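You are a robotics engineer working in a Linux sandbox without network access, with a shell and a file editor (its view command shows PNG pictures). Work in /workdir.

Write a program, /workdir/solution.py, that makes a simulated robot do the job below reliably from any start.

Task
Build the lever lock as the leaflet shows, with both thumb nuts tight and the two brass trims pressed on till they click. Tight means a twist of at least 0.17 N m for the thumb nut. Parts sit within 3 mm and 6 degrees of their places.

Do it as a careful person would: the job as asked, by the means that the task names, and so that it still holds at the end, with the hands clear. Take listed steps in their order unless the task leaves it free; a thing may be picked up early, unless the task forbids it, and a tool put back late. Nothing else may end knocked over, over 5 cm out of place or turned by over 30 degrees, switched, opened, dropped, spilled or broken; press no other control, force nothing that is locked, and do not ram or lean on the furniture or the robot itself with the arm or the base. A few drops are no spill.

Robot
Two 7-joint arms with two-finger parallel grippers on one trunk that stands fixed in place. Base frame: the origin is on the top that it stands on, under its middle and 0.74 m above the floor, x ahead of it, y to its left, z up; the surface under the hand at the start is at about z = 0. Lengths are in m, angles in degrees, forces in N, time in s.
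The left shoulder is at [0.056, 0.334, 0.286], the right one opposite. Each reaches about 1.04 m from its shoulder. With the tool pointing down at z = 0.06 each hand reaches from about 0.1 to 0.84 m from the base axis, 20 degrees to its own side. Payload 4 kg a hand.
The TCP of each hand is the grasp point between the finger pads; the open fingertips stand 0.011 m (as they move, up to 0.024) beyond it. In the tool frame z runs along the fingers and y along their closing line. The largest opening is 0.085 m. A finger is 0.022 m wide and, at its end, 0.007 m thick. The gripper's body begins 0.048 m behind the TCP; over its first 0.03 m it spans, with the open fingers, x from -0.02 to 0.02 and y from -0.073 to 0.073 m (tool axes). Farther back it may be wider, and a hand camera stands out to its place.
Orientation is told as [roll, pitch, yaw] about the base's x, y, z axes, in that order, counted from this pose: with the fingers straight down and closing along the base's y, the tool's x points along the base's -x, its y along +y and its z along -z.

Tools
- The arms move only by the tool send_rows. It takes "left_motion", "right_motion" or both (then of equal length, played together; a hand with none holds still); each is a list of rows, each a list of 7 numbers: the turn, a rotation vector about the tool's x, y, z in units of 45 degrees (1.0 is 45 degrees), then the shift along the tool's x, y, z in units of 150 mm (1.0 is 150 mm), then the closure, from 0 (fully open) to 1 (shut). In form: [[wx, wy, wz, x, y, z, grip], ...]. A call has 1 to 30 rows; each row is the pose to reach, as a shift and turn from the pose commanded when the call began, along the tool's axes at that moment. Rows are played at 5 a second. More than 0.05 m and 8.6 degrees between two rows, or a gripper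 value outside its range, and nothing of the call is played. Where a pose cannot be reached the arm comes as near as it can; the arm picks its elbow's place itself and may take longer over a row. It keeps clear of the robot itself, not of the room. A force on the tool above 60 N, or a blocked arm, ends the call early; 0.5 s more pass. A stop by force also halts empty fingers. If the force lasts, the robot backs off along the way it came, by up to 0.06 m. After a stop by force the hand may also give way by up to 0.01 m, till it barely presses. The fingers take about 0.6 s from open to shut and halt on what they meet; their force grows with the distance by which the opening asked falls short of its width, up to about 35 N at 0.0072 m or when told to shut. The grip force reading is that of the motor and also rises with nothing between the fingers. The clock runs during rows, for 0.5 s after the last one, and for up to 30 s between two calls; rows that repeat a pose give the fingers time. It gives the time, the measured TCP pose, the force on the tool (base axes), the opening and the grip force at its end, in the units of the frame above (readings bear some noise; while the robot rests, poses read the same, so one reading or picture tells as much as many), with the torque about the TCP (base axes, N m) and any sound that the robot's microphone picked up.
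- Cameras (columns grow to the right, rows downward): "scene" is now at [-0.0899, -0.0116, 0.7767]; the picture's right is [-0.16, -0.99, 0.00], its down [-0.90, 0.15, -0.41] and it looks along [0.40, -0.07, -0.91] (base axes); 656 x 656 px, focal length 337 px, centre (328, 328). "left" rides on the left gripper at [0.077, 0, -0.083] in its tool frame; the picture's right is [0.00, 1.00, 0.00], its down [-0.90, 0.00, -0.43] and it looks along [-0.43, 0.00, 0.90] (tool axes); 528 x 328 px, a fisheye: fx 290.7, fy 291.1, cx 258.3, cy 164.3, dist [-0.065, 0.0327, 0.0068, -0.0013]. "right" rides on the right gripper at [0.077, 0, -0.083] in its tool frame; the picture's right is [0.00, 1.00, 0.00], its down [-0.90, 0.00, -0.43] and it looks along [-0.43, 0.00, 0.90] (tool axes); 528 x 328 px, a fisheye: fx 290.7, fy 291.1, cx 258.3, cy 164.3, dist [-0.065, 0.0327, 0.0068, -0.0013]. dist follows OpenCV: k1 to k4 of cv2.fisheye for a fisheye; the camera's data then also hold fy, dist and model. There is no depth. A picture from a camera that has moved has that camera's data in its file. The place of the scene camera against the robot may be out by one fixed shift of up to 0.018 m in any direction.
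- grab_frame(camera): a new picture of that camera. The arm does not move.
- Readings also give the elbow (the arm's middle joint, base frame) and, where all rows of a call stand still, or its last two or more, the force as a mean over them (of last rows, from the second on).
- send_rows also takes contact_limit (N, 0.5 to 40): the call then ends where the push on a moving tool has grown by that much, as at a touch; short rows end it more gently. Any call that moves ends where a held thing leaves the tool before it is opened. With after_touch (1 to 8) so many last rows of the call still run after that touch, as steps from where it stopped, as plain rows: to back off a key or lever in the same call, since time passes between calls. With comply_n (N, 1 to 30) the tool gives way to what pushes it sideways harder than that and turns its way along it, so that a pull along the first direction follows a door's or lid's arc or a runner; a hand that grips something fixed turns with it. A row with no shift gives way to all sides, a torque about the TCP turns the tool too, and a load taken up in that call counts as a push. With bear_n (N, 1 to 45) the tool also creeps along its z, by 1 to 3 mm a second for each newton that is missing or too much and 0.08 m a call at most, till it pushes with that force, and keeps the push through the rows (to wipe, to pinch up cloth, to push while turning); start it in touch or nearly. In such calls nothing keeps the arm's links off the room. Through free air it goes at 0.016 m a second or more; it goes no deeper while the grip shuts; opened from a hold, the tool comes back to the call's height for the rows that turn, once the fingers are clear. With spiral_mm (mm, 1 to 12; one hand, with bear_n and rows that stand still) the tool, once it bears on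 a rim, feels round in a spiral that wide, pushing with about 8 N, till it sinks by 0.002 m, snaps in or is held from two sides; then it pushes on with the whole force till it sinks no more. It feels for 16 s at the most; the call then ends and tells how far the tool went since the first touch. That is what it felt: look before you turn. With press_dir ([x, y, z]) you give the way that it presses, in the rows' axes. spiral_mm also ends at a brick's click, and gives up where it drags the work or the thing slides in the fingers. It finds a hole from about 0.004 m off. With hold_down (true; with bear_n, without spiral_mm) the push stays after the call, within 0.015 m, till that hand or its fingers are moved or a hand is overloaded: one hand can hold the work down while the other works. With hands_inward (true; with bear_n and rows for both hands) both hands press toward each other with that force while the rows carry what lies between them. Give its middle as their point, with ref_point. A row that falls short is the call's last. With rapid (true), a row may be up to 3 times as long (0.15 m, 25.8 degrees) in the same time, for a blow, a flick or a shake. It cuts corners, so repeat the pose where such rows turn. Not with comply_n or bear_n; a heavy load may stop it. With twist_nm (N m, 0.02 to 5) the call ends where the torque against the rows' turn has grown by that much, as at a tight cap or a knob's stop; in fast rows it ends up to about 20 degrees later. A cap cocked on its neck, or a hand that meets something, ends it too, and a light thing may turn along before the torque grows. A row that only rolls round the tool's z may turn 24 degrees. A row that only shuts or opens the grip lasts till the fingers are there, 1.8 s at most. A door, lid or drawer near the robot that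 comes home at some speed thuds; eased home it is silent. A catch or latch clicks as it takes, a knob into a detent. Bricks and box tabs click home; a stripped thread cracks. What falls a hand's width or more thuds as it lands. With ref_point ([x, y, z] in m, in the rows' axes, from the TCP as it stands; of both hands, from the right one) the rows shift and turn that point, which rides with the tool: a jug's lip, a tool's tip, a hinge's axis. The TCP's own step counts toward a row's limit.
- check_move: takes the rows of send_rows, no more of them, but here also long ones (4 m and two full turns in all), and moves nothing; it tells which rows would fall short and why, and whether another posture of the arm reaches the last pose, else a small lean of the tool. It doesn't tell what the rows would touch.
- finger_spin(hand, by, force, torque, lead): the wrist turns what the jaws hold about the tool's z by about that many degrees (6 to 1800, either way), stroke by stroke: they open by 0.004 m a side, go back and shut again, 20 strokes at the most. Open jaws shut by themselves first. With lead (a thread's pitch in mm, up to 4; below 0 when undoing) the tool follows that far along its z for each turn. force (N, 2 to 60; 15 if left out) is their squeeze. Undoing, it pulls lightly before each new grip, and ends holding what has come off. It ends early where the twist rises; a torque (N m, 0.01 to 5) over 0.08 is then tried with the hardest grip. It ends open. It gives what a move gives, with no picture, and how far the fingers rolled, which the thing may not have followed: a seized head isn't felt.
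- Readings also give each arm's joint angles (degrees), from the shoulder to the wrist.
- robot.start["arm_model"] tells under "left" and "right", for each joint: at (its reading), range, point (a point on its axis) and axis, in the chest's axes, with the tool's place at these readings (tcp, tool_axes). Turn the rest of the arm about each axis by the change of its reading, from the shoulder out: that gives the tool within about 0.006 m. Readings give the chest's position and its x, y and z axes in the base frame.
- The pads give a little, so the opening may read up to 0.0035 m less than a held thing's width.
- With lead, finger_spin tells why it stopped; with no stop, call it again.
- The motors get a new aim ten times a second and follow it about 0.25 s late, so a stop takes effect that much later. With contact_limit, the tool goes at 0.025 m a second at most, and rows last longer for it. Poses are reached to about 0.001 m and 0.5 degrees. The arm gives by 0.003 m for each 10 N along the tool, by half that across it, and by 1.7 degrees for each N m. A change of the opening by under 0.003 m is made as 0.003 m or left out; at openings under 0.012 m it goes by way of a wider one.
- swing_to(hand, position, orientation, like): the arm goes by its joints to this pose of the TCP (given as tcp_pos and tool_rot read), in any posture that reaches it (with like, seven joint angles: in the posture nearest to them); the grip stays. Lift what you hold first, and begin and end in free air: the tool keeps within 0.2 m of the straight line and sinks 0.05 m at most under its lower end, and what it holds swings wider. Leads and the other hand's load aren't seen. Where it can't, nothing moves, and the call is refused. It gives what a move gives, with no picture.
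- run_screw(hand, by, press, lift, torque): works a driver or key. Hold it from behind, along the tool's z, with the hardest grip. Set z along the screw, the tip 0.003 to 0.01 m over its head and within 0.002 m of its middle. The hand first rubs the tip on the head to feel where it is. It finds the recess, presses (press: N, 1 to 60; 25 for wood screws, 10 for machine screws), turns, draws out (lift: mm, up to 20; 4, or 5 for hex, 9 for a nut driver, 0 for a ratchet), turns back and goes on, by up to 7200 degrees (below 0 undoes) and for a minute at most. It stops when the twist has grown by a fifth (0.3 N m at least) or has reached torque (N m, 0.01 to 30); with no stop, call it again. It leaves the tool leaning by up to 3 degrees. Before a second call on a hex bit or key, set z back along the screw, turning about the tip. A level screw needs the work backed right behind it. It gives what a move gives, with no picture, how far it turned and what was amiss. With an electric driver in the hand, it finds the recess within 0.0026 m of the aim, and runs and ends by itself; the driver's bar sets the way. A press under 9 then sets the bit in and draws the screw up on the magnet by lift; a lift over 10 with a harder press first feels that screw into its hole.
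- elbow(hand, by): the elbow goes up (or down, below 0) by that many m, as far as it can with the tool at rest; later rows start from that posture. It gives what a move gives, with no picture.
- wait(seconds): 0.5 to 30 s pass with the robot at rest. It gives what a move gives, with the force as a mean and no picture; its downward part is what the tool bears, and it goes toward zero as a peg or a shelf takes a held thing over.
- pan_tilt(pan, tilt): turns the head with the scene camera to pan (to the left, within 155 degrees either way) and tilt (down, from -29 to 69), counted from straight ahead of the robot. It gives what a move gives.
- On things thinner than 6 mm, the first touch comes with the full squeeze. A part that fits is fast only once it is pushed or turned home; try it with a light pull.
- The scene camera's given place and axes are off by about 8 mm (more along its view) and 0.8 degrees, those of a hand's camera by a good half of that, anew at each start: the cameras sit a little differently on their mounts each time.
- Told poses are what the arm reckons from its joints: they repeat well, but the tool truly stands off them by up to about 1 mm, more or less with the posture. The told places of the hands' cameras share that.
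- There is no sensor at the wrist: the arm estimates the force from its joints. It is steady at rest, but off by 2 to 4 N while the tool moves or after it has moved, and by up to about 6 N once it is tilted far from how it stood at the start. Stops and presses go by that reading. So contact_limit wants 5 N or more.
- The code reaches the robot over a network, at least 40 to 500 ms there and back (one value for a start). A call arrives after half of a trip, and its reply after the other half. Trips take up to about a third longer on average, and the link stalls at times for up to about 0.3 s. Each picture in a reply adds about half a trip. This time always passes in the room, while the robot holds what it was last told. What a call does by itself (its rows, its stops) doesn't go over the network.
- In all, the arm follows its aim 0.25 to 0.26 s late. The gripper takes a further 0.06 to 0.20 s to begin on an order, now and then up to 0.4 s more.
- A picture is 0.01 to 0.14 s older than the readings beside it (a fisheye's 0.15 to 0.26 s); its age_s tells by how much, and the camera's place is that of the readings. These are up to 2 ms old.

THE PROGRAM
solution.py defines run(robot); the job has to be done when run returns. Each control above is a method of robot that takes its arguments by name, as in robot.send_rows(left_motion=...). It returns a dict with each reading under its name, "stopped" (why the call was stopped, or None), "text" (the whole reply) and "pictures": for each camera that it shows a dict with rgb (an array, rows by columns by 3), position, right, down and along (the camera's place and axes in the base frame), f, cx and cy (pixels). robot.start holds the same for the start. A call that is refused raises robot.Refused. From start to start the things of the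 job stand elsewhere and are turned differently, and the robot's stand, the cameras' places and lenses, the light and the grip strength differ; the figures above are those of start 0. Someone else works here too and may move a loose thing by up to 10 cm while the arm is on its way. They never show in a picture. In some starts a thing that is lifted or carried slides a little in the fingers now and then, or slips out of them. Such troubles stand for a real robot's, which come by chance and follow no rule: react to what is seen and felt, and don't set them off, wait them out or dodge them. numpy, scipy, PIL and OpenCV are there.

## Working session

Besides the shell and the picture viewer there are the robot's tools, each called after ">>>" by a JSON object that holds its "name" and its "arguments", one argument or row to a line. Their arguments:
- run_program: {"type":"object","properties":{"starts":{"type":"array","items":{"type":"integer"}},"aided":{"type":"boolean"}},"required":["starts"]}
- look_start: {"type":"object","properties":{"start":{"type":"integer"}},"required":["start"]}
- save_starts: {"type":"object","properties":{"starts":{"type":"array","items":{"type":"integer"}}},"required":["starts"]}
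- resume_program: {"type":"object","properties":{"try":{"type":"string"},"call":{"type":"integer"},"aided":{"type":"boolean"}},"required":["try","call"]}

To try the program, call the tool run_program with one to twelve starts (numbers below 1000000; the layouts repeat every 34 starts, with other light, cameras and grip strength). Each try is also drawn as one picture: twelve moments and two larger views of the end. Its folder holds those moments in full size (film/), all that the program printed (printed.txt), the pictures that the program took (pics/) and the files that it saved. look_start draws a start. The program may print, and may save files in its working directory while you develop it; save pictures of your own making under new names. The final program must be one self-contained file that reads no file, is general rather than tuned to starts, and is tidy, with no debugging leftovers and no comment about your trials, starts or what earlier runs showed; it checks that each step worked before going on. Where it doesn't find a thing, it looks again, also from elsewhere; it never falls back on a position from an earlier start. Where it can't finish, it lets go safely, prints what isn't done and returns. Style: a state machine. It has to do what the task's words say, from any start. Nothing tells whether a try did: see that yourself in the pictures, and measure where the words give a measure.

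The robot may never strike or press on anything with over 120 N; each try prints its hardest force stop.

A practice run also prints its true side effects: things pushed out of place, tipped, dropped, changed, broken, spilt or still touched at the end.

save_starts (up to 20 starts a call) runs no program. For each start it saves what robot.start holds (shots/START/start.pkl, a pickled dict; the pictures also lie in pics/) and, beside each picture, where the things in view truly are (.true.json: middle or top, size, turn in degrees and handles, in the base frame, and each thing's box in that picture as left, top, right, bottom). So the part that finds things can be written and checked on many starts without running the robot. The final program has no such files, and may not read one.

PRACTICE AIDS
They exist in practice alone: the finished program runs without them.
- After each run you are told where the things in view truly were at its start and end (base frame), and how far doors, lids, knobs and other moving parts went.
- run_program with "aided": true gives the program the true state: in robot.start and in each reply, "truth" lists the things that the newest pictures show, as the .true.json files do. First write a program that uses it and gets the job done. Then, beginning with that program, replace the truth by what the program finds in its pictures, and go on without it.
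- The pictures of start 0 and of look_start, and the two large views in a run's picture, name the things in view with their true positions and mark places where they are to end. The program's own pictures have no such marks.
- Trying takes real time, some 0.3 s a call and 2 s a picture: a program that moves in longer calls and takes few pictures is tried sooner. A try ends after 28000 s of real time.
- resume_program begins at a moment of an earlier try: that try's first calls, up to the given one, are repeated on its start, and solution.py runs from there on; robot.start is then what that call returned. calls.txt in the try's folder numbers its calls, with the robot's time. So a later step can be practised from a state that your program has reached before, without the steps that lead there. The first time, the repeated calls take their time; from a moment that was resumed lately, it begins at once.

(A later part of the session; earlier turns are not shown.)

View /workdir/runs/040_start610/film.png

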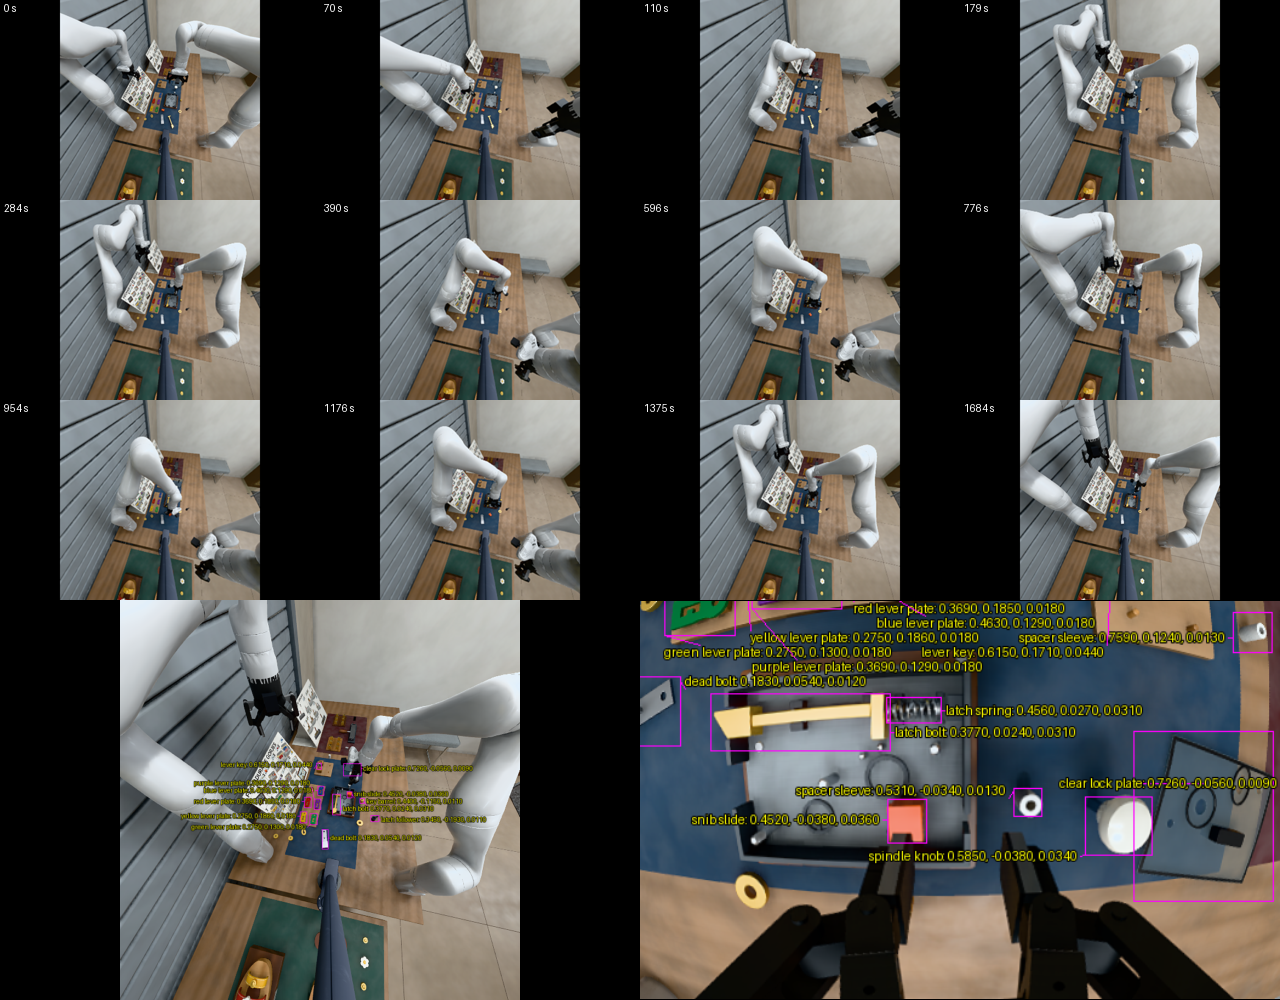

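View /workdir/runs/040_start622/film.png

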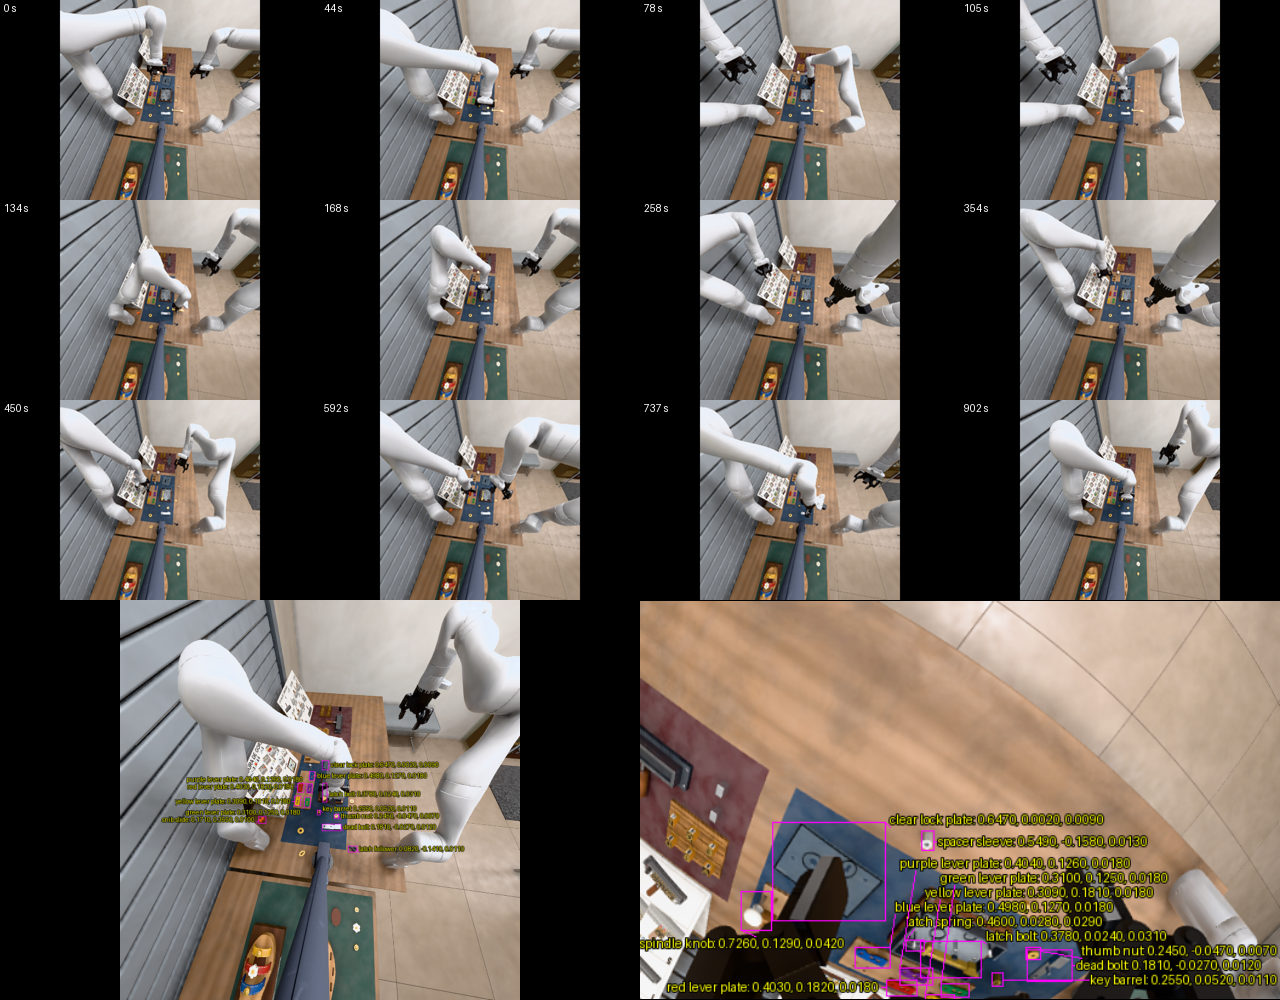

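View /workdir/runs/040_start612/film.png

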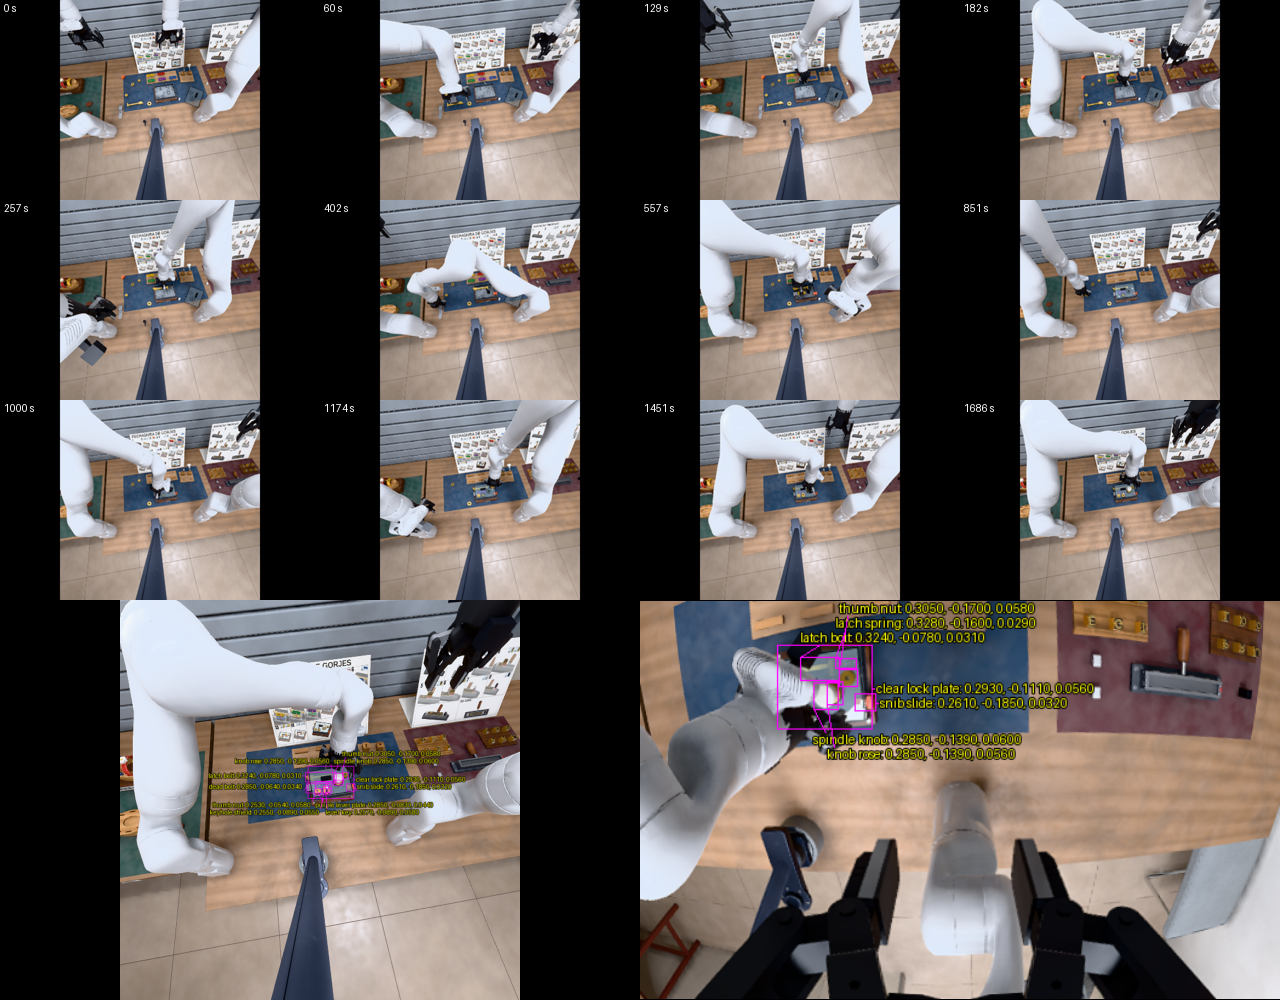

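```bash
cd /workdir && cat src/80_job.py
```

```text
# ----------------------------------------------------------------------------------------------
# The job: a state machine in which each state is a method that gives the next one
# ----------------------------------------------------------------------------------------------

class Job:
    # How far round the place where a part was lost each search goes, and from what height.
    SEARCHES = (130, 190), (200, 160), (np.inf, 240), (90, 130), (np.inf, 170), (np.inf, 200)

    def __init__(self, robot):
        self.cell = Cell(robot)
        self.lookout = Lookout(self.cell)
        self.bench = self.planner = self.plan = self.part = self.errand = self.lost = self.goal = self.held = None
        self.entry, self.gauged, self.placed, self.pressed = 0.0, 0.0, False, False
        self.tries, self.poked, self.flaws = collections.Counter(), [], []

    def run(self, state):
        while state:
            try:
                state = state()
            except (Trouble, ArithmeticError, LookupError, RuntimeError, ValueError, cv2.error) as trouble:
                print(f"{self.kind.name}: {trouble}")
                state = self.note_slip if isinstance(trouble, Slipped) else self.recover
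            except Stuck as reason:
                print(f"{self.kind.name}: {reason}")
                state = self.pass_over if self.placed else self.give_up

    @property
    def arm(self):
        return self.plan.arm

    @property
    def step(self):
        """The leaflet's next step, or that of a part which has to be set aside first."""
        return self.errand or STEPS[min(len(self.bench.fitted), len(STEPS) - 1) if self.bench else 0]

    @property
    def kind(self):
        return self.step[0]

    def seat(self, case):
        """The pose in which the next part is let go."""
        return case @ shift(z=self.kind.drop) @ self.step[1]

    def count(self, what, limit):
        self.tries[what] += 1
        if self.tries[what] > limit:
            raise Stuck(f"too many tries to {what}")
        return self.tries[what]

    # Looking round

    def find_case(self):
        turn_of_head = (None, 0, 40, -40)[self.count("find the case", 4) - 1]
        reply = self.cell.reading
        if turn_of_head is not None:
            self.cell.call("pan_tilt", pan=turn_of_head, tilt=60)
            reply = self.cell.call("grab_frame", camera="scene")
        limbs = [arm.limb for arm in self.cell.arms]
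        for _, guess in case_guesses(Picture(reply["pictures"]["scene"], "scene"))[:3]:
            self.cell.room = Room(level(guess), limbs)
            picture, _ = self.lookout.look(apply(level(guess), grid((-90, 0, 90), (-80, 0, 80), 30)), 160, sight=300)
            case, worth = see_case(picture, level(guess), 30)
            note("case", case[:3, 3], yaw_of(case), worth)
            if worth > 0.45:
                self.cell.room = Room(level(case), limbs)
                self.bench = Bench(level(case), self.cell.room)
                self.planner = Planner(self.bench)
                self.bench.observe(picture)
                return self.survey
        return self.find_case

    def scan(self, spots, height, kinds):
        """Looks at the spots until all parts of these kinds have been seen for sure."""
        while len(spots) > 2 and set(kinds) & set(self.bench.missing()):
            try:
                picture, shown = self.lookout.look(spots, height, sight=1.9 * height)
            except NoWay:
                return
            self.bench.observe(picture)
            note("scan", len(spots), shown.sum(), [kind.name for kind in self.bench.missing()])
            if not shown.any():
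                return
            spots = spots[~shown]

    def survey(self):
        self.scan(self.bench.spots(), 240, self.bench.wanted)
        return self.choose

    def seek(self):
        """Looks for the next part round the place where it was lost and all over the bench, in turn."""
        attempt = self.count("find it", len(self.SEARCHES))
        spots, (radius, height) = self.bench.spots(), self.SEARCHES[attempt - 1]
        if attempt > 1:
            self.bench.strayed = self.kind
        if attempt > 3:
            self.bench.maybe_inside = True
        if self.lost is not None:
            self.scan(spots[length((spots - self.lost)[:, :2]) < radius], height, [self.kind])
        elif radius == np.inf:
            self.scan(spots, height, [self.kind])
        return self.seek if len(self.bench.of_kind(self.kind)) < self.bench.wanted.count(self.kind) else self.choose

    def lose(self, point):
        self.lost, self.tries["find it"], self.bench.maybe_inside = point, 0, self.bench.in_case(point, 55)

    def doubt(self, pose):
        """Notes that the part may lie anyhow near this pose."""
        self.bench.replace(self.part, Part(self.kind, pose, Bench.DOUBTFUL + 0.01, strayed=True))
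        self.bench.strayed = self.kind
        self.lose(apply(pose, self.kind.middle))
        return self.choose

    def miss(self, pictures):
        """Forgets the part, which is not where it was thought to be, and looks for it elsewhere in these pictures."""
        self.bench.refute(self.part)
        for picture in pictures:
            self.bench.observe(picture)
        return self.seek

    def examine(self):
        """Looks from two sides at a part that has strayed, to learn how it lies."""
        self.count("make out how it lies", 36)
        part, (kind, place), pictures = self.part, self.step, []
        spots = np.r_[part.points[::len(part.points) // 24 + 1], part.middle + grid((-25, 0, 25), (-25, 0, 25), 5)]
        with contextlib.suppress(NoWay):
            for _ in range(2):
                eyes = [picture.eye for picture in pictures]
                pictures.append(self.lookout.look(spots, 130, eyes, 290, self.bench.things(part))[0])
        if not pictures:
            return self.miss(pictures)
        near = length((part.middle - apply(self.bench.case @ place, kind.middle))[:2]) < 30
        if kind not in FELT and near and self.settle(self.bench.sits(pictures, kind, place)):
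            return self.accept
        found = self.bench.identify(pictures, part)
        note("examined", found.worth, found.middle, found.middle - part.middle, kind.tilt(found.pose), self.astray(found))
        for picture in pictures: show(picture, [(kind.shape, found.pose)])
        if found.worth < (0.54 if kind is FOLLOWER else 0.45):
            return self.miss(pictures)
        found.worth, found.views = max(found.worth, Bench.SURE + 0.01), pictures
        self.bench.replace(part, found)
        self.part, self.lost = found, found.middle
        if kind not in FELT and np.all(self.astray(found) < (2.2, 4.5)) and self.settle(place):
            return self.accept
        self.placed &= np.all(self.astray(found) < (6, 15))
        self.bench.observe(pictures[-1], found)
        return self.choose

    def astray(self, part):
        """By what distance and angle the part is off its place in the lock."""
        place, middle = self.bench.case @ self.step[1], shift(*part.kind.middle)
        return min((apart(part.pose @ twin @ middle, place @ middle) for twin in part.kind.twins), key=lambda off: off[1])

    # Taking a part

    def choose(self):
        if len(self.bench.fitted) == len(STEPS):
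            return self.finish
        blocker = not self.placed and self.tries["clear the way"] < 6 and self.bench.in_the_way(*STEPS[len(self.bench.fitted)])
        self.errand = blocker and (blocker.kind, dict(STEPS)[blocker.kind])
        self.tries["clear the way"] += bool(blocker)
        parts = [blocker] if blocker else self.bench.of_kind(self.kind)
        parts = [part for part in parts if part.strayed][:1] or parts
        if not parts:
            return self.seek
        self.part = parts[0]
        if self.part.strayed and not self.part.views:
            return self.examine
        willing = [arm for arm in self.cell.arms if self.tries[arm.side] <= self.tries[self.cell.other(arm).side] + 1]
        goal = None if blocker else self.seat(self.bench.case)
        plan = self.planner.plan(willing, parts, goal) or (len(willing) < 2 and self.planner.plan(self.cell.arms, parts, goal))
        if not plan:
            self.count("find a way to take it", 3)
            return self.doubt(self.part.pose)
        self.plan, self.part = plan, plan.part
        note("plan", self.kind.name, self.arm.side, plan.cost, plan.final, 180 - tilt_of(plan.take.tool), 180 - tilt_of(plan.put.tool), plan.take.cost, plan.put.cost, plan.width, self.kind.tilt(plan.put.pose))
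        return self.approach

    def hover(self, tool, distance, least):
        """The pose this far back from the given one, raised till the fingers can open, and how far they can: `least` or more."""
        pose = backed(tool, distance)
        headroom = Relief(pose[:3, 3], self.bench.things()).headroom(apply(pose, hand_points(WIDE, 50, 15)), 6)
        pose = shift(z=max(0, 6 - headroom)) @ pose
        clear = (opening for opening in (WIDE, 65, 45) if self.cell.room.clearance(apply(pose, hand_points(opening))) > 5)
        return pose, max(least, next(clear, least))

    def approach(self):
        """Goes over the part and looks whether it still lies as it did."""
        self.count("get at it", 28)
        arm, part, take = self.arm, self.part, self.plan.take
        hover, opening = self.hover(take.tool, 45, take.opening)
        if opening < arm.asked_opening:
            arm.open(opening)
        self.cell.travel(arm, [raised(hover), hover, take.tool])
        arm.move(hover, opening, step=25, rest=1)
        picture, known = arm.look(), len(part.views) > 1 or part.strayed
        if self.bench.share_shown(picture, part) < 0.35:
            note("hidden", self.bench.share_shown(picture, part))
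            return self.grasp if part.views else self.doubt(part.pose)
        now = self.bench.confirm(picture, part) if known else self.bench.measure(picture, part)
        note("close look", now.worth, (inverse(part.pose) @ now.pose)[:3, 3], rotation_vector(inverse(part.pose) @ now.pose), len(part.views))
        if part.strayed: show(picture, [(part.kind.shape, now.pose)])
        if now.worth < 0.27:
            self.lose(part.middle)
            return self.miss([picture])
        if known:
            self.plan = self.plan._replace(take=take._replace(tool=now.pose @ inverse(part.pose) @ take.tool))
            part.pose = now.pose
            return self.grasp
        if now.worth < 0.46:
            return self.doubt(now.pose)
        part.pose, part.worth, part.eye, part.views = now.pose, max(now.worth, Bench.SURE + 0.01), now.eye, now.views
        self.bench.observe(picture, part)
        again = self.planner.stand(self.plan, part.pose)
        if again and again.cost < take.cost + 1 and np.all(apart(again.tool, take.tool) < (15, 25)):
            self.plan = self.plan._replace(take=again)
            return self.grasp
        state = self.choose()
        if state == self.approach and self.part is part and self.arm is arm:
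            if np.all(apart(self.plan.take.tool, take.tool) < (15, 25)):
                return self.grasp
        return state

    def grasp(self):
        arm, take, width = self.arm, self.plan.take, self.plan.width
        arm.move(self.hover(take.tool, 30, take.opening)[0], take.opening, step=15, rest=2)
        fingers = apply(take.tool, hand_points(take.opening))
        depth = -Relief(take.tool[:3, 3], self.bench.things()).headroom(fingers, 12)
        arm.move(backed(take.tool, min(max(depth, 0) + 8, length((arm.aim - take.tool)[:3, 3]))), step=6)
        arm.feel(take.tool, step=2)
        off = (inverse(arm.tool) @ take.tool)[:3, 3]
        note("down", off, take.opening, arm.opening)
        blocked = arm.tool[2, 3] - take.tool[2, 3] > 2.5 or length(off) > 4
        if blocked or not arm.close_on(width):
            note("closed", arm.opening, width)
            if arm.opening < 2:
                self.bench.refute(self.part)
            arm.open(take.opening)
            self.doubt(self.part.pose)
            raise Trouble("the fingers met something beside it" if blocked else "the fingers did not close on it")
        note("closed", arm.opening, width, arm.read("ft_force"))
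        self.plan = self.plan._replace(held=shift(off[0], 0, off[2]) @ self.plan.held)
        arm.load, arm.gripped, self.placed = load_of(self.kind, self.plan.held), arm.opening, False
        closed = arm.aim
        if self.kind in FELT and self.plan.final and self.astray(self.part)[0] < 9:
            if self.kind is KEY:
                return self.release
            if arm.move(shift(z=10) @ closed, step=2, contact_limit=12):
                arm.move(closed)
                self.goal = level(closed @ self.plan.held, self.seat(self.bench.case)[2, 3])
                return self.screw
        arm.move(shift(z=20) @ closed, step=5)
        return self.gauge if self.kind is KNOB and self.plan.final else self.carry

    def gauge(self):
        """Measures how the knob's square spindle is turned, over the bench against several backgrounds."""
        arm, held, base = self.arm, self.plan.held, shift(z=20) @ self.plan.take.tool
        points, things = np.r_[apply(held, KNOB.shape.points), hand_points(self.plan.width)], self.bench.things(self.part)
        base = shift(z=max(0, 10 - Relief(base[:3, 3], things).headroom(apply(base, points), 45))) @ base
        if length((base - arm.aim)[:2, 3]) > 10:
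            self.cell.bring(arm, [base], points, things)
        self.tries["gauge"] += 1
        self.gauged, pictures = arm.opening, []
        for z, yaw in (0, 0), (15, 0), (15, 30), (15, -30), (40, -60), (40, 0), (40, 60):
            tool = about(base, yaw) @ shift(z=z) @ base
            if not yaw or self.cell.passes(arm, tool):
                arm.move(tool, step=15)
                if self.rolled():
                    return self.gauge
                pictures.append(arm.look())
        heads = [inverse(picture.tool) @ fit([picture], KNOB_HEAD, picture.tool @ held, [1, 1, 1, 0.5, 0.5, 0]) for picture in pictures]
        held = held @ turn(z=see_spindle(pictures, np.median(heads, 0)))
        note("gauge", yaw_of(inverse(self.plan.held) @ held), np.array([see_spindle(pictures[k::2], np.median(heads, 0)) for k in (0, 1)]))
        self.plan = self.plan._replace(held=held)
        put = self.planner.stand(self.plan, self.seat(self.bench.case), seat=True)
        if not put:
            return self.set_down
        self.plan = self.plan._replace(put=put)
        return self.carry

    def rolled(self):
        """Whether the knob's faceted head has rolled between the pads since it was gauged, as their opening tells."""
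        return self.kind is KNOB and abs(self.arm.opening - self.gauged) > 0.25 and self.tries["gauge"] < 5

    # Putting it in its place

    def carry(self):
        arm, put = self.arm, self.plan.put
        points = np.r_[apply(put.pose, self.kind.shape.points), apply(put.tool, hand_points(self.plan.width))]
        self.entry = max(self.kind.entry, -Relief(put.pose[:3, 3], self.bench.things(self.part)).headroom(points, 3))
        self.goal, self.held = put.pose, self.plan.held
        above = shift(z=self.entry + 6) @ put.pose @ inverse(self.plan.held)
        turns = strokes(put.pose, put.tool) if self.plan.final and self.kind is NUT else []
        self.cell.bring(arm, [above, put.tool, *turns], apply(inverse(put.tool), points), self.bench.things(self.part))
        arm.move(above, step=6)
        self.tries["insert"] = 0
        return self.align if self.plan.final else self.insert

    def align(self):
        """Measures the case and the held part in one picture, so that the camera's own errors cancel."""
        if self.rolled():
            return self.gauge
        arm, plan = self.arm, self.plan
        picture = arm.look()
        held = see_held(picture, self.kind, self.held, 0.05 if self.tries["insert"] else 0.25)
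        case, borne_out = see_case(picture, self.bench.case, 0, [(self.kind.shape, arm.tool @ held)], self.bench.assembly())
        grip = shift(z=tip_depth(arm.opening) - 5); change = inverse(grip) @ held @ inverse(self.held) @ grip
        note("align", borne_out, (inverse(self.bench.case) @ case)[:3, 3], "held", change[:3, 3], rotation_vector(change))
        show(picture, [(self.bench.assembly(), case), (self.kind.shape, arm.tool @ held)])
        if borne_out < 0.25 or np.any(apart(case, self.bench.case) > (4, 2)):
            case = self.bench.case
        self.plan = plan._replace(held=held)
        if np.any(apart(inverse(held), inverse(self.held)) > (2.5, 4)):
            self.held = held
            self.count("follow its slides", 8)
            put = self.planner.stand(self.plan, self.seat(self.bench.case), seat=True)
            note("slid", put and put.cost)
            if not put:
                return self.set_down
            self.plan = self.plan._replace(put=put)
            arm.load = load_of(self.kind, held)
            if np.any(apart(put.tool, plan.put.tool) > (15, 20)):
                return self.carry
        twin = inverse(self.seat(self.bench.case)) @ self.plan.put.pose
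        self.goal = level(self.seat(case), self.seat(case)[2, 3]) @ twin
        return self.insert

    def insert(self):
        """Lowers the part by feel. Where it does not go in, it is measured anew, and then tried a little to each side."""
        arm, failures = self.arm, self.tries["insert"]
        aside = ((0, 0), (0, 0), (1.2, 0), (-1.2, 0), (0, 1), (0, -1), (2.4, 0), (-2.4, 0), (3.6, 0), (-3.6, 0))
        self.goal = shift(*apply(turn(z=yaw_of(arm.aim @ DOWN)), [*aside[failures], 0])) @ self.goal
        target = self.goal @ inverse(self.plan.held)
        berth = self.kind.berth * self.plan.final * self.bench.case[:3, 0]
        above = shift(*berth + (self.entry + 2) * UP) @ target
        arm.move(above, step=4)
        self.cell.sounds.discard("snap")
        if not berth.any() or arm.feel(shift(z=2) @ target):
            arm.feel(shift(z=-2) @ target)
        note("insert", (inverse(self.bench.case) @ arm.tool - inverse(self.bench.case) @ target)[:3, 3], arm.read("ft_force"))
        if not self.plan.final:
            return self.release
        gap = arm.tool[2, 3] - target[2, 3]
        if gap > self.kind.slack:
            self.tries["insert"] += 1
            arm.move(shift(z=4) @ above, step=4)
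            if self.tries["insert"] == (4 if self.kind is COVER else len(aside)):
                raise Trouble("it does not go into its place")
            if arm.opening > arm.gripped + 0.3 and self.kind is not KNOB:
                raise Trouble("it has tipped between the pads")
            return self.gauge if self.kind is KNOB and self.tries["insert"] == 4 and self.tries["gauge"] < 3 else self.align
        if self.kind is NUT and gap < 3:
            arm.move(shift(z=4) @ above, step=4)
            self.plan = self.plan._replace(held=self.plan.held @ NUT.turned(x=180))
            raise Trouble("it slides down its stud, so it is upside down")
        return {NUT: self.screw, KNOB: self.centre}.get(self.kind, self.release)

    def screw(self):
        """Runs the nut down in strokes round its stud, until the fingers slip on it under a firm twist.

        That twist rises and falls as the pads pass the nut's flats, so the last strokes end at different angles."""
        arm, seated = self.arm, self.goal @ inverse(self.plan.held)
        height, start, end = arm.tool[2, 3] - seated[2, 3], STROKE / 2, -STROKE / 2

        def sweep(first, last, z):
            return [about(self.goal, yaw) @ shift(z=z) @ seated for yaw in np.linspace(first, last, 13)]

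        arm.play(sweep(0, end, height - 1.5))
        arm.load, arm.gripped = NO_LOAD, None
        idle, firm, cuts = [0.0], 0, itertools.cycle((0, 15, 7.5, 22.5))
        while firm < 3 and height > -4:
            back = sweep(end, start, max(height, 0))
            end = start - STROKE + next(cuts) * (height < 3)
            arm.play([arm.aim, *back, back[-1], *sweep(start, end, max(height, 0) - 0.3)], [self.plan.put.opening] * 14 + [0] * 14)
            if not arm.holds(self.plan.width):
                break
            height -= (start - end) / 360 * PITCH
            firm += arm.twist - np.median(idle) > TIGHT and height < 3
            idle += [arm.twist] * bool(height > 3)
            note("~stroke", height, arm.twist, yaw_of(arm.tool @ inverse(arm.aim)), arm.read("wrist_torque")[2], arm.read("ft_force"), arm.opening)
        if firm < 3:
            arm.open(self.plan.put.opening)
            self.doubt(shift(z=max(height, 0)) @ self.goal)
            raise Trouble("it did not run down tight")
        note("tight", height)
        return self.release

    def centre(self):
        """Turns the knob gently to the end of its play and from there to the middle, setting the follower straight on the way."""
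        arm, seated, twists = self.arm, self.arm.aim, []
        hand, around = hand_points(self.plan.width), Relief(self.goal[:3, 3], self.bench.things(self.part))

        def turned(share):
            return about(self.goal, share * KNOB_PLAY) @ seated

        def free(tool):
            return self.cell.passes(arm, tool) and around.headroom(apply(tool, hand)) > 0

        way = next((way for way in (1, -1) if all(free(turned(way * share)) for share in (-1, 1, 2))), None)
        note("centre", way)
        if way is None:
            return self.release
        for share in np.linspace(0, 2, 19):
            arm.play([turned(way * share)] * 2)
            twists.append(way * arm.twist)
            note("~centre", way * share * KNOB_PLAY, arm.twist, arm.opening)
            if len(twists) > 3 and np.median(twists[:-2]) - max(twists[-2:]) > 0.2:
                break
        end = yaw_of(arm.tool @ inverse(seated)) / KNOB_PLAY
        note("centred", (end - way) * KNOB_PLAY)
        for back in 1.5, 1:
            arm.move(turned(end - way * back), rest=1)
        return self.release

    def release(self):
        arm, part, put = self.arm, self.part, self.plan.put
        arm.play([arm.tool if self.kind.drop else arm.aim])
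        arm.open(put.opening)
        self.placed, self.pressed = self.plan.final, self.kind in TRIMS and "snap" in self.cell.sounds
        part.pose, part.eye, part.views = put.pose, put.pose[:3, 3] + 300 * UP, []
        if not self.plan.final and self.kind.tilt(put.pose) > 12:
            self.planner.tumbled.append(-put.pose[2, :3])
            arm.move(shift(*15 * way_out(arm.aim)[:2]) @ arm.aim, step=3)
        hover, opening = self.hover(arm.aim, 45, put.opening)
        arm.move(backed(arm.aim, 15), step=4)
        arm.move(hover, step=12)
        if self.plan.final:
            part.pose = shift(z=-self.kind.drop) @ put.pose
            arm.open(opening)
            return self.inspect
        self.count("take it anew", 14)
        return self.doubt(put.pose) if part.strayed else self.choose

    def inspect(self):
        """Looks whether the part sits in its place. A nut that came tight, a trim that clicked and a key that went down do."""
        kind, place = self.step
        if self.settle(place if kind in FELT or self.pressed else self.bench.sits([self.arm.look()], kind, place)):
            return self.accept
        self.count("get it to sit right", 4)
        return self.doubt(self.part.pose)

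    def settle(self, place):
        """Notes where in the case the part sits; tells whether it does."""
        self.goal = place
        return place is not None

    def accept(self):
        self.part.pose = self.bench.case @ self.goal
        return self.press if self.kind in TRIMS and not self.pressed else self.note_done

    def press(self):
        """Rubs the trim round with the fingertips so that it finds its recess, and pushes harder and harder until it clicks."""
        pokes = self.planner.pokes([self.arm, self.cell.other(self.arm)], Part(self.kind, shift(z=-0.5) @ self.bench.case @ self.goal))
        arm, tool = next((poke for poke in pokes if all(apart(poke[1], old)[1] > 55 for old in self.poked[-3:])), pokes[0])
        above = shift(z=12) @ tool
        self.cell.travel(arm, [raised(above), tool])
        arm.move(above, POKE, step=15, rest=1)
        arm.feel(shift(z=-4) @ tool)
        self.cell.sounds.discard("snap")
        self.poked.append(tool)
        touch = arm.aim
        note("~touch", arm.read("ft_force"), (arm.tool - tool)[:3, 3])
        arm.play([shift(*apply(turn(z=45 * row), (min(row, 24 - row, 8) / 5, 0, -3))) @ touch for row in range(25)])
        while "snap" not in self.cell.sounds and length(arm.read("ft_force")) < 53 and touch[2, 3] - arm.aim[2, 3] < 32:
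            note("~push", touch[2, 3] - arm.aim[2, 3], arm.read("ft_force"), (arm.tool - tool)[:3, 3], arm.opening)
            if arm.move(shift(z=-3 if length(arm.read("ft_force")) < 44 else -1.2) @ arm.aim, step=1, rest=1):
                break
        note("press", self.cell.sounds, arm.read("ft_force"), (arm.tool - tool)[:3, 3], 180 - tilt_of(tool))
        arm.move(above, step=5)
        arm.rise()
        if "snap" not in self.cell.sounds:
            if len(self.poked) < 8:
                return self.press
            self.flaws.append(f"the {self.kind.name} did not click")
        return self.note_done

    def note_done(self):
        self.bench.fitted.append((self.kind, self.goal))
        self.bench.replace(self.part)
        self.bench.strayed = self.lost = None
        self.bench.maybe_inside = self.placed = self.pressed = False
        self.bench.add([])
        for notes in self.tries, self.poked, self.planner.failed, self.planner.tumbled:
            notes.clear()
        return self.choose

    # Troubles, and the end

    def note_slip(self):
        pose = self.arm.tool @ self.plan.held
        fall = Relief(pose[:3, 3], self.bench.things(self.part)).headroom(apply(pose, self.kind.shape.points))
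        self.doubt(shift(z=-max(fall, 0)) @ pose)
        self.count("hold it", 8)
        self.back_off()
        return self.choose

    def back_off(self):
        self.arm.move(backed(self.arm.tool, 20), step=5)
        self.arm.rise()

    def recover(self):
        self.count("get over troubles", 10)
        if self.plan is None:
            return self.choose if self.bench else self.find_case
        self.tries[self.arm.side] += 1
        self.planner.failed.append((self.plan.put if self.arm.gripped else self.plan.take).tool)
        if self.arm.gripped:
            return self.set_down
        self.back_off()
        if self.tries["get over troubles"] > 1:
            self.cell.stand_back(self.bench.case[:3, 3] + 200 * UP)
        return self.choose

    def set_down(self):
        """Plans to let the held part go at a free spot, or else where it was taken."""
        plan, take = self.plan, self.plan.take
        self.plan = self.planner.way_down(plan) or plan._replace(held=inverse(take.tool) @ take.pose, put=take, final=False)
        self.part.strayed = True
        return self.carry

    def pass_over(self):
        """Goes on after a part that was felt to go down into its place, and that no picture shows to be off it."""
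        self.flaws.append(f"the {self.kind.name} may not sit right")
        self.goal = self.step[1]
        return self.note_done

    def give_up(self):
        for arm in self.cell.arms:
            with contextlib.suppress(Trouble):
                if arm.gripped:
                    arm.feel(shift(z=-arm.aim[2, 3]) @ arm.aim, step=3)
                    arm.open(arm.opening + 6)
            with contextlib.suppress(Trouble):
                arm.rise()
        left = STEPS[len(self.bench.fitted):] if self.bench else STEPS
        print("Not done:", ", ".join(kind.name for kind, _ in left))

    def finish(self):
        for arm in self.cell.arms:
            arm.rise()
        if "pop" in self.cell.sounds:
            self.flaws.append("a trim was heard to come off")
        print("Not done: " + ", ".join(self.flaws) if self.flaws else "The lock is built.")


def run(robot):
    job = Job(robot)
    job.run(job.find_case)
```

```bash
cd /workdir && cat src/25_parts.py | cut -c1-170; head -c 1500 runs/040_start610/calls.txt
```

```text
# ----------------------------------------------------------------------------------------------
# The kit's parts, each in axes of its own with z up as it sits in the lock
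# ----------------------------------------------------------------------------------------------

UPRIGHT, OVER = [np.eye(4)], [turn(x=180)]
ON_SIDE, ON_END = [turn(x=90), turn(x=-90)], [turn(y=90), turn(y=-90)]

# A point that the pads must cover, how far past it they may reach, their closing direction (None for along z)
# and the part's width there.
Grip = collections.namedtuple("Grip", "point depth yaw width cost", defaults=[0.0])


class Kind:
    """A kind of part.

    `twins` are the turns that leave the part looking the same. `rests` are its attitudes on the bench, the usual
    one first; after a fall it may lie on any of its `sides`, and may then be taken by the `rescue` grips too.
    `drop` is how far over its seat it is let go, where the fingers cannot follow it down; if it meets something
    more than `slack` above that, it has not gone in. It comes down from at least `entry` above, and on a slant
    from `berth` along the case's x, to pass what stands close by its seat. A picture has to bear it out by
    `proof` for it to count as seated."""

    def __init__(self, name, colour, shape, grips=(), rescue=(), turns=1, flip=None,
                 rests=UPRIGHT, sides=OVER + ON_SIDE + ON_END, drop=0.0, slack=1.5, entry=4.0, berth=0.0, proof=1.15):
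        self.name, self.colour, self.shape, self.grips, self.rescue = name, colour, shape, grips, rescue
        self.turns, self.drop, self.slack, self.entry, self.berth, self.proof = turns, drop, slack, entry, berth, proof
        self.middle = (shape.points.min(0) + shape.points.max(0)) / 2
        self.radius = float(length(shape.points - self.middle).max())
        self.twins = [turn(z=360 / turns * k) for k in range(turns)]
        if flip:
            self.twins += [self.turned(*flip) @ twin for twin in self.twins]
        self.rests, self.sides = [self.resting(attitude) for attitude in rests], []
        for side in (*rests, *sides):
            if all((old @ twin)[2, :3] @ side[2, :3] < 0.9 for old in self.sides for twin in self.twins):
                self.sides.append(side)

    def turned(self, x=0.0, y=0.0, z=0.0):
        """The turn by this rotation vector round the part's middle."""
        return shift(*self.middle) @ turn(x, y, z) @ shift(*-self.middle)

    def resting(self, attitude):
        """The pose in this attitude with the middle over the origin and the lowest point at z = 0."""
        x, y, _ = apply(attitude, self.middle)
        return shift(-x, -y, -apply(attitude, self.shape.points)[:, 2].min()) @ attitude

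    def tilt(self, pose):
        """How far the part in this pose leans from upright."""
        return min(tilt_of(pose @ twin) for twin in self.twins)


def lever(name, notch, gate):
    outline = np.r_[[(-50.9, 12.9), (-50.9, -12.9), (-25, -12.9), (-19, notch), (-9, notch), (-3.5, -12.9), (0, -12.9)],
                    arc(0, 0, 12, -70, 70), [(0, 12.9)]]
    window = [(-40, -4.3), (-32, -4.3), (-32, gate - 2), (-25, gate - 2), (-25, -4.3), (-17, -4.3),
              (-17, 4.3), (-25, 4.3), (-25, gate + 2), (-32, gate + 2), (-32, 4.3), (-40, 4.3)]
    shape = Shape(prism(outline, 0, LEVER), disc(0, 0, 3.95, 0, LEVER, hole=True), prism(window, 0, LEVER, hole=True))
    edges = (-48, 90, 26, 1), (-36, 90, 26, 0.5), (-26, 90, 26, 0.3), (-1, 90, 26, 1), (-19.5, 0, 63, 2)
    rescue = [*(Grip((x, 0, z), 7, *edge) for x, *edge in edges for z in (0, LEVER)),
              *(Grip((x, y, 2), 8, None, LEVER, 1) for x, y in ((-46, 0), (7, 0), (-30, 8), (-30, -8), (-8, 8), (-8, -6)))]
    return Kind(f"{name} lever", name, shape, [Grip((-36, 0, LEVER), 7, 90, 26)], rescue,
                sides=OVER + ON_SIDE, drop=2.5, slack=1.2)


LEVER = 4.0
ROUND = 24
LEVERS = [lever("red", -11.2, 1.4), lever("blue", -8.1, -2.05), lever("yellow", -10.1, 0.4),
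          lever("green", -11.8, 2.25), lever("purple", -8.8, -0.75)]
SPRING = Kind(
    "spring", "coil", Shape(disc(0, 0, 6.4, -16, 16), pose=shift(z=6.4) @ turn(y=90)),
    [Grip((x, 0, 6.4), 5.6, 90, 12.8, abs(x) / 8) for x in (0, 2, -2, 10, -10)] + [Grip((0, 0, 6.4), 5.4, 0, 32, 3)],
    turns=2, sides=ON_END, drop=3, slack=2.5, berth=-5, proof=0.75)
LATCH = Kind(
    "latch bolt", "brass",
    Shape(prism([(-63.4, 9.9), (-51.1, -9.9), (-30.4, -9.9), (-30.4, 9.9)], 0, 17.9),
          block(-30.4, 53.9, -3.9, 3.9, 0, 15.8), block(53.9, 61.9, -17.7, 9.8, 0, 15.8)),
    [Grip((x, 0, 15.8), 13.8, 90, 8, abs(x + 4) / 20) for x in (-6, 8, 22)] + [Grip((-40, 0, 17.9), 15, 90, 19.8, 4)],
    [Grip((x, 0, 8), 7, yaw, width, abs(x + 4) / 20) for x in (-16, -4, 12, 28, 40) for yaw, width in ((90, 8), (None, 15.8))],
    sides=OVER + ON_SIDE, slack=2.6)
SNIB = Kind(
    "snib", "orange",
    Shape(block(-16.8, -2.7, -8.9, 8.9, 0, 20), block(-2.7, 2.7, -5, 5, 0, 20), block(2.7, 11.1, -10.8, 10.8, 0, 20)),
    [Grip((-2.85, 0, 20), 16, 0, 28), Grip((6, 0, 20), 16, 90, 21.6, 3)],
    [Grip((-2.85, 0, 10), 7, 0, 28), Grip((6, 0, 10), 7, 90, 21.6), Grip((-11, 0, 10), 5, 90, 17.8, 1),
     Grip((-2.85, 0, 10), 7, None, 20)], flip=(180, 0, 0), slack=6, proof=0.95)
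# The follower's hub has eight flats; taken across its corners it would roll between the pads.
FOLLOWER = Kind(
    "follower", "black",
    Shape(disc(0, 0, 10.9, 0, 22), block(-4.5, 4.5, -4.5, 4.5, 0, 22, hole=True),
          prism(apply(turn(z=114), np.c_[rectangle(10.3, 31, -3.45, 3.45), np.zeros(4)])[:, :2], 6.4, 16.2)),
    [Grip((0, 0, 22), 16, yaw, 21.8) for yaw in (45, 0)],
    [*(Grip((0, 0, 11), 7, yaw, 21.8) for yaw in (45, 0)), Grip((0, 0, 11), 7, None, 22, 1),
     *(Grip((0, 0, z), 4, yaw, 21.8, 1) for z in (1.5, 20.5) for yaw in (92, 114, 136))], proof=0.95)
DEAD_BOLT = Kind(
    "dead bolt", "steel",
    Shape(block(-87, -54, -13.9, 13.9, 0, 17.6), block(-54, 12.2, -12, 12, 0, 3.8), disc(0, 0, 3.85, 0, 3.8, hole=True),
          block(-37.9, -33.2, -2.8, 2.8, 3.8, 24.8)),
    [Grip((x, 0, 17.6), 14.6, 90, 28, cost) for x, cost in ((-56, 0), (-70, 1), (-85, 2))]
    + [Grip((-35.5, 0, 24.8), 12, yaw, 5, 4) for yaw in (0, 90)],
    [Grip((x, 0, 9), 7, yaw, width) for x in (-62, -78) for yaw, width in ((90, 28), (None, 17.6))],
    sides=OVER + ON_SIDE, slack=6, proof=0.95)
SLEEVE = Kind(
    "sleeve", "white", Shape(*ring(0, 0, 3.5, 7.15, 0, 24.7)),
    [Grip((0, 0, 24.7), 16.7, 90, 14.3), Grip((0, 0, 16), 5, 90, 14.3, 1.5)], [Grip((0, 0, 12.3), 5, None, 24.7, 2)],
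    turns=ROUND, flip=(180, 0, 0), rests=UPRIGHT + ON_END[:1], drop=10, slack=4, proof=0.85)
BARREL = Kind(
    "key barrel", "brass",
    Shape(prism(np.r_[arc(0, 0, 8.9, -75.4, 255.4), arc(0, 0, 4, 235.8, -55.8)], 0, 22)),
    [Grip((0, 0, 22), 16, yaw, 17.8, abs(yaw) / 40) for yaw in (0, 20, -20, 40, -40)],
    [*(Grip((0, 0, 14), 6, yaw, 17.8) for yaw in range(0, 180, 20)), Grip((0, 0, 11), 6, None, 22, 2)],
    flip=(0, 180, 0), proof=0.95)
HANDLE = block(-36, 5.2, 5.2, 19, PLATE, 16.5)
COVER = Kind(
    "clear plate", None,
    Shape(block(-79.4, 79.4, -59.4, 59.4, 0, PLATE), block(-76.4, 76.4, -56.4, 56.4, PLATE - 0.01, PLATE, hole=True),
          HANDLE, *ring(*SPINDLE, 17.4, 19.7, PLATE, 4.5),
          prism(arc(-22, -38.1, 14.5, radius_y=19.55), PLATE, 4.5),
          prism(arc(-22, -38.1, 12.55, radius_y=17.6), PLATE, 4.5, hole=True),
          disc(*SPINDLE, 6.85, PLATE - 0.01, PLATE, hole=True),
          *(disc(x, y, 3.46, PLATE - 0.01, PLATE, hole=True) for x, y in STUDS), spacing=2, opaque=Shape(HANDLE)),
    [Grip((-6, 12.1, 16.5), 11.5, 90, 13.8), Grip((-15.4, 12.1, 16.5), 11.5, 0, 41.2, 2)],
    sides=(), slack=3.5, entry=STUD_TOP - RIM)
NUT = Kind(
    "thumb nut", "brass", Shape(disc(0, 0, 7, 0, 3), disc(0, 0, 11.6, 3, 13), disc(0, 0, 3.2, 0, 13, hole=True)),
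    [Grip((0, 0, 13), 10.5, 90, 23.4)], [Grip((0, 0, 8), 6, 90, 23.4), Grip((0, 0, 6.5), 6, None, 13, 1)],
    turns=ROUND, slack=9)
ROUND_TRIM = Kind(
    "round trim", "brass", Shape(*ring(0, 0, 6.8, 16.4, 0, 7.7)),
    [Grip((0, 0, 7.7), 6.7, 90, 33)], [Grip((0, 0, 3.8), 5, 90, 33), Grip((10, 0, 3.8), 6, None, 7.7, 1)],
    turns=ROUND, sides=ON_SIDE, slack=5.5)
OVAL_TRIM = Kind(
    "oval trim", "brass",
    Shape(prism(arc(0, -4.05, 12, radius_y=17), 0, 7.7), prism(keyhole(4.45, 2.8, 13.9), 0, 7.7, hole=True)),
    [Grip((0, -4.05, 7.7), 6.7, 0, 24), Grip((0, -4.05, 7.7), 6.7, 90, 34, 3)],
    [Grip((0, -4.05, 3.8), 5, yaw, width, 1) for yaw, width in ((0, 24), (90, 34), (None, 7.7))], sides=ON_END, slack=5.5)
KEY = Kind(
    "key", None,
    Shape(prism(arc(0, 59.1, 15.8, radius_y=12.7), -2.4, 2.4), prism(arc(0, 61.7, 8, radius_y=5.7), -2.4, 2.4, hole=True),
          rod(3.4, 0, 46.6), prism([(-3.4, 4.6), (-3.4, 18.6), (-12.3, 18.6), (-12.3, 14.5), (-10.3, 14), (-10.3, 12),
                                    (-13.3, 11.5), (-13.3, 9), (-11.5, 8.5), (-11.5, 4.6)], -1.6, 1.6),
          pose=turn(z=90) @ turn(x=90)),
    [Grip((0, 0, 54), 6, 0, 4.8), *(Grip((x, 0, 59.1), 5, 90, 31.6, 3 + abs(x) / 2) for x in (0, 2.4, -2.4))],
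    [Grip((x, 0, z), 5.6, 90, 6.8, (34 - z) / 10) for x in (3.4, -3.4) for z in (31, 34)]
    + [Grip((x, 0, 11), 3.8, 90, 16.7, 2) for x in (1.6, -1.6)],
    rests=ON_END, sides=(), slack=4)
KNOB_SPINDLE = Shape(block(-3.5, 3.5, -3.5, 3.5, 0, 34.6), spacing=0.6)
KNOB_HEAD = Shape(lathe(0, 0, [(10, 34.6), (10, 37.5), (6.3, 39), (6.3, 46.8), (13.5, 49.8), (17.2, 53.8), (18.1, 58.8),
                               (17, 63.8), (14, 66.8), (9, 68)]))
KNOB = Kind(
    "knob", "white", Shape(*KNOB_SPINDLE.solids, *KNOB_HEAD.solids),
    [Grip((0, 0, 58.8), 8.8, yaw, 36, abs(yaw - 45) / 60) for yaw in range(0, 90, 15)] + [Grip((0, 0, 22), 5, 90, 7, 2)],
    turns=4, rests=[np.eye(4), turn(y=76), turn(y=180)], sides=(), slack=4, proof=0.85)

TRIMS = [OVAL_TRIM, ROUND_TRIM]
FELT = [NUT, KEY]
# Turned over in this way, a lever differs only by its notch and gate, and the follower by its square hole.
TURNED_OVER = {**{kind: kind.turned(x=180) for kind in LEVERS}, FOLLOWER: shift(z=22) @ turn(z=2 * 114) @ turn(x=180)}
PITCH = 1.0
TIGHT = 0.2
KNOB_PLAY = 13

BOARD = 8.0
LEVER_BOARD = Kind(
    "lever board", None,
    Shape(block(-137, 137, -50, 50, 0, BOARD),
          *(block(x - 28, x + 28, y - 8, y + 8, BOARD, 16) for x, y in ((-94, -28), (0, -28), (94, -28), (-94, 28), (0, 28))),
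          *(disc(x, y, 1.8, BOARD, 14) for x in (82, 106) for y in (20, 36)), spacing=4))
KEY_BOARD = Kind(
    "key board", None,
    Shape(block(-30, 91, -83, 28, 0, BOARD), block(-14, 14, -17.5, 14.5, BOARD, 33),
          block(47, 75, -14, 14, BOARD, 33), block(57, 65, -4, 4, BOARD, 33, hole=True),
          disc(0, -61, 2.8, BOARD, 18), disc(61, -61, 2.8, BOARD, 18), spacing=2.5))
BOARDS = [LEVER_BOARD, KEY_BOARD]
KEY_STAND = shift(0, 1, BOARD)


# ----------------------------------------------------------------------------------------------
# The leaflet: the parts in their order, with their places in the case's axes
# ----------------------------------------------------------------------------------------------

LID = RIM + PLATE
STEPS = [
    (SPRING, planar(50.3, 35, FLOOR)),
    (LATCH, planar(-32, 35, FLOOR)),
    (SNIB, planar(78, -32, FLOOR)),
    (FOLLOWER, planar(*SPINDLE, FLOOR)),
    (DEAD_BOLT, planar(*PIVOT, FLOOR)),
    *((kind, planar(*PIVOT, FLOOR + 3.8 + LEVER * layer)) for layer, kind in enumerate(LEVERS)),
    *((SLEEVE, planar(*stud, FLOOR)) for stud in STUDS),
    (BARREL, planar(*KEYHOLE, FLOOR)),
    (COVER, planar(0, 0, RIM)),
    *((NUT, planar(*stud, LID)) for stud in STUDS),
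    (OVAL_TRIM, planar(*KEYHOLE, LID)),
    (ROUND_TRIM, planar(*SPINDLE, LID)),
    (KEY, planar(*KEYHOLE, FLOOR)),
    (KNOB, planar(*SPINDLE, FLOOR + 3)),
]
1 14.1 s swing_to
2 14.4 s grab_frame
3 24.4 s swing_to
4 24.8 s grab_frame
5 32.9 s swing_to
6 33.2 s grab_frame
7 39.6 s swing_to
8 40.0 s grab_frame
9 46.2 s swing_to
10 46.5 s grab_frame
11 52.2 s swing_to
12 54.6 s swing_to
13 64.0 s swing_to
14 65.4 s send_rows
15 65.8 s grab_frame
16 67.7 s send_rows
17 69.9 s swing_to
18 70.3 s grab_frame
19 76.1 s swing_to
20 77.5 s send_rows
21 77.8 s grab_frame
22 79.4 s send_rows
23 81.9 s swing_to
24 82.3 s grab_frame
25 91.4 s swing_to
26 92.8 s send_rows
27 93.1 s grab_frame
28 94.8 s send_rows
29 95.8 s send_rows
30 98.6 s send_rows
31 100.1 s send_rows
32 101.6 s send_rows
33 102.6 s send_rows
34 103.8 s swing_to
35 104.9 s swing_to
36 106.1 s swing_to
37 107.4 s swing_to
38 108.5 s swing_to
39 109.7 s swing_to
40 110.8 s swing_to
41 112.1 s swing_to
42 113.2 s swing_to
43 114.3 s swing_to
44 115.4 s swing_to
45 116.6 s swing_to
46 117.7 s swing_to
47 118.9 s send_rows
48 119.3 s grab_frame
49 120.5 s send_rows
50 125.2 s send_rows
51 126.9 s send_rows
52 128.3 s send_rows
53 129.1 s send_rows
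54 130.6 s send_rows
55 132.0 s send_rows
56 133.1 s send_rows
57 134.9 s send_rows
58 135.2 s grab_frame
59 140.5 s swing_to
60 145.3 s swing_to
61 146.6 s send_rows
62 147.0 s grab_frame
63 149.2 s send_rows
64 150.2 s send_rows
65 152.9 s send_rows
66 154.3 s send_rows
67 155.8 s send_rows
68 156.8 s send_rows
69 160.6 s swing_to
70 161.5 s send_rows
71 162.5 s swing_to
72 163.6 s swing_to
73 164.6 s swing_to
74 165.6 s swing_to
75 1
```

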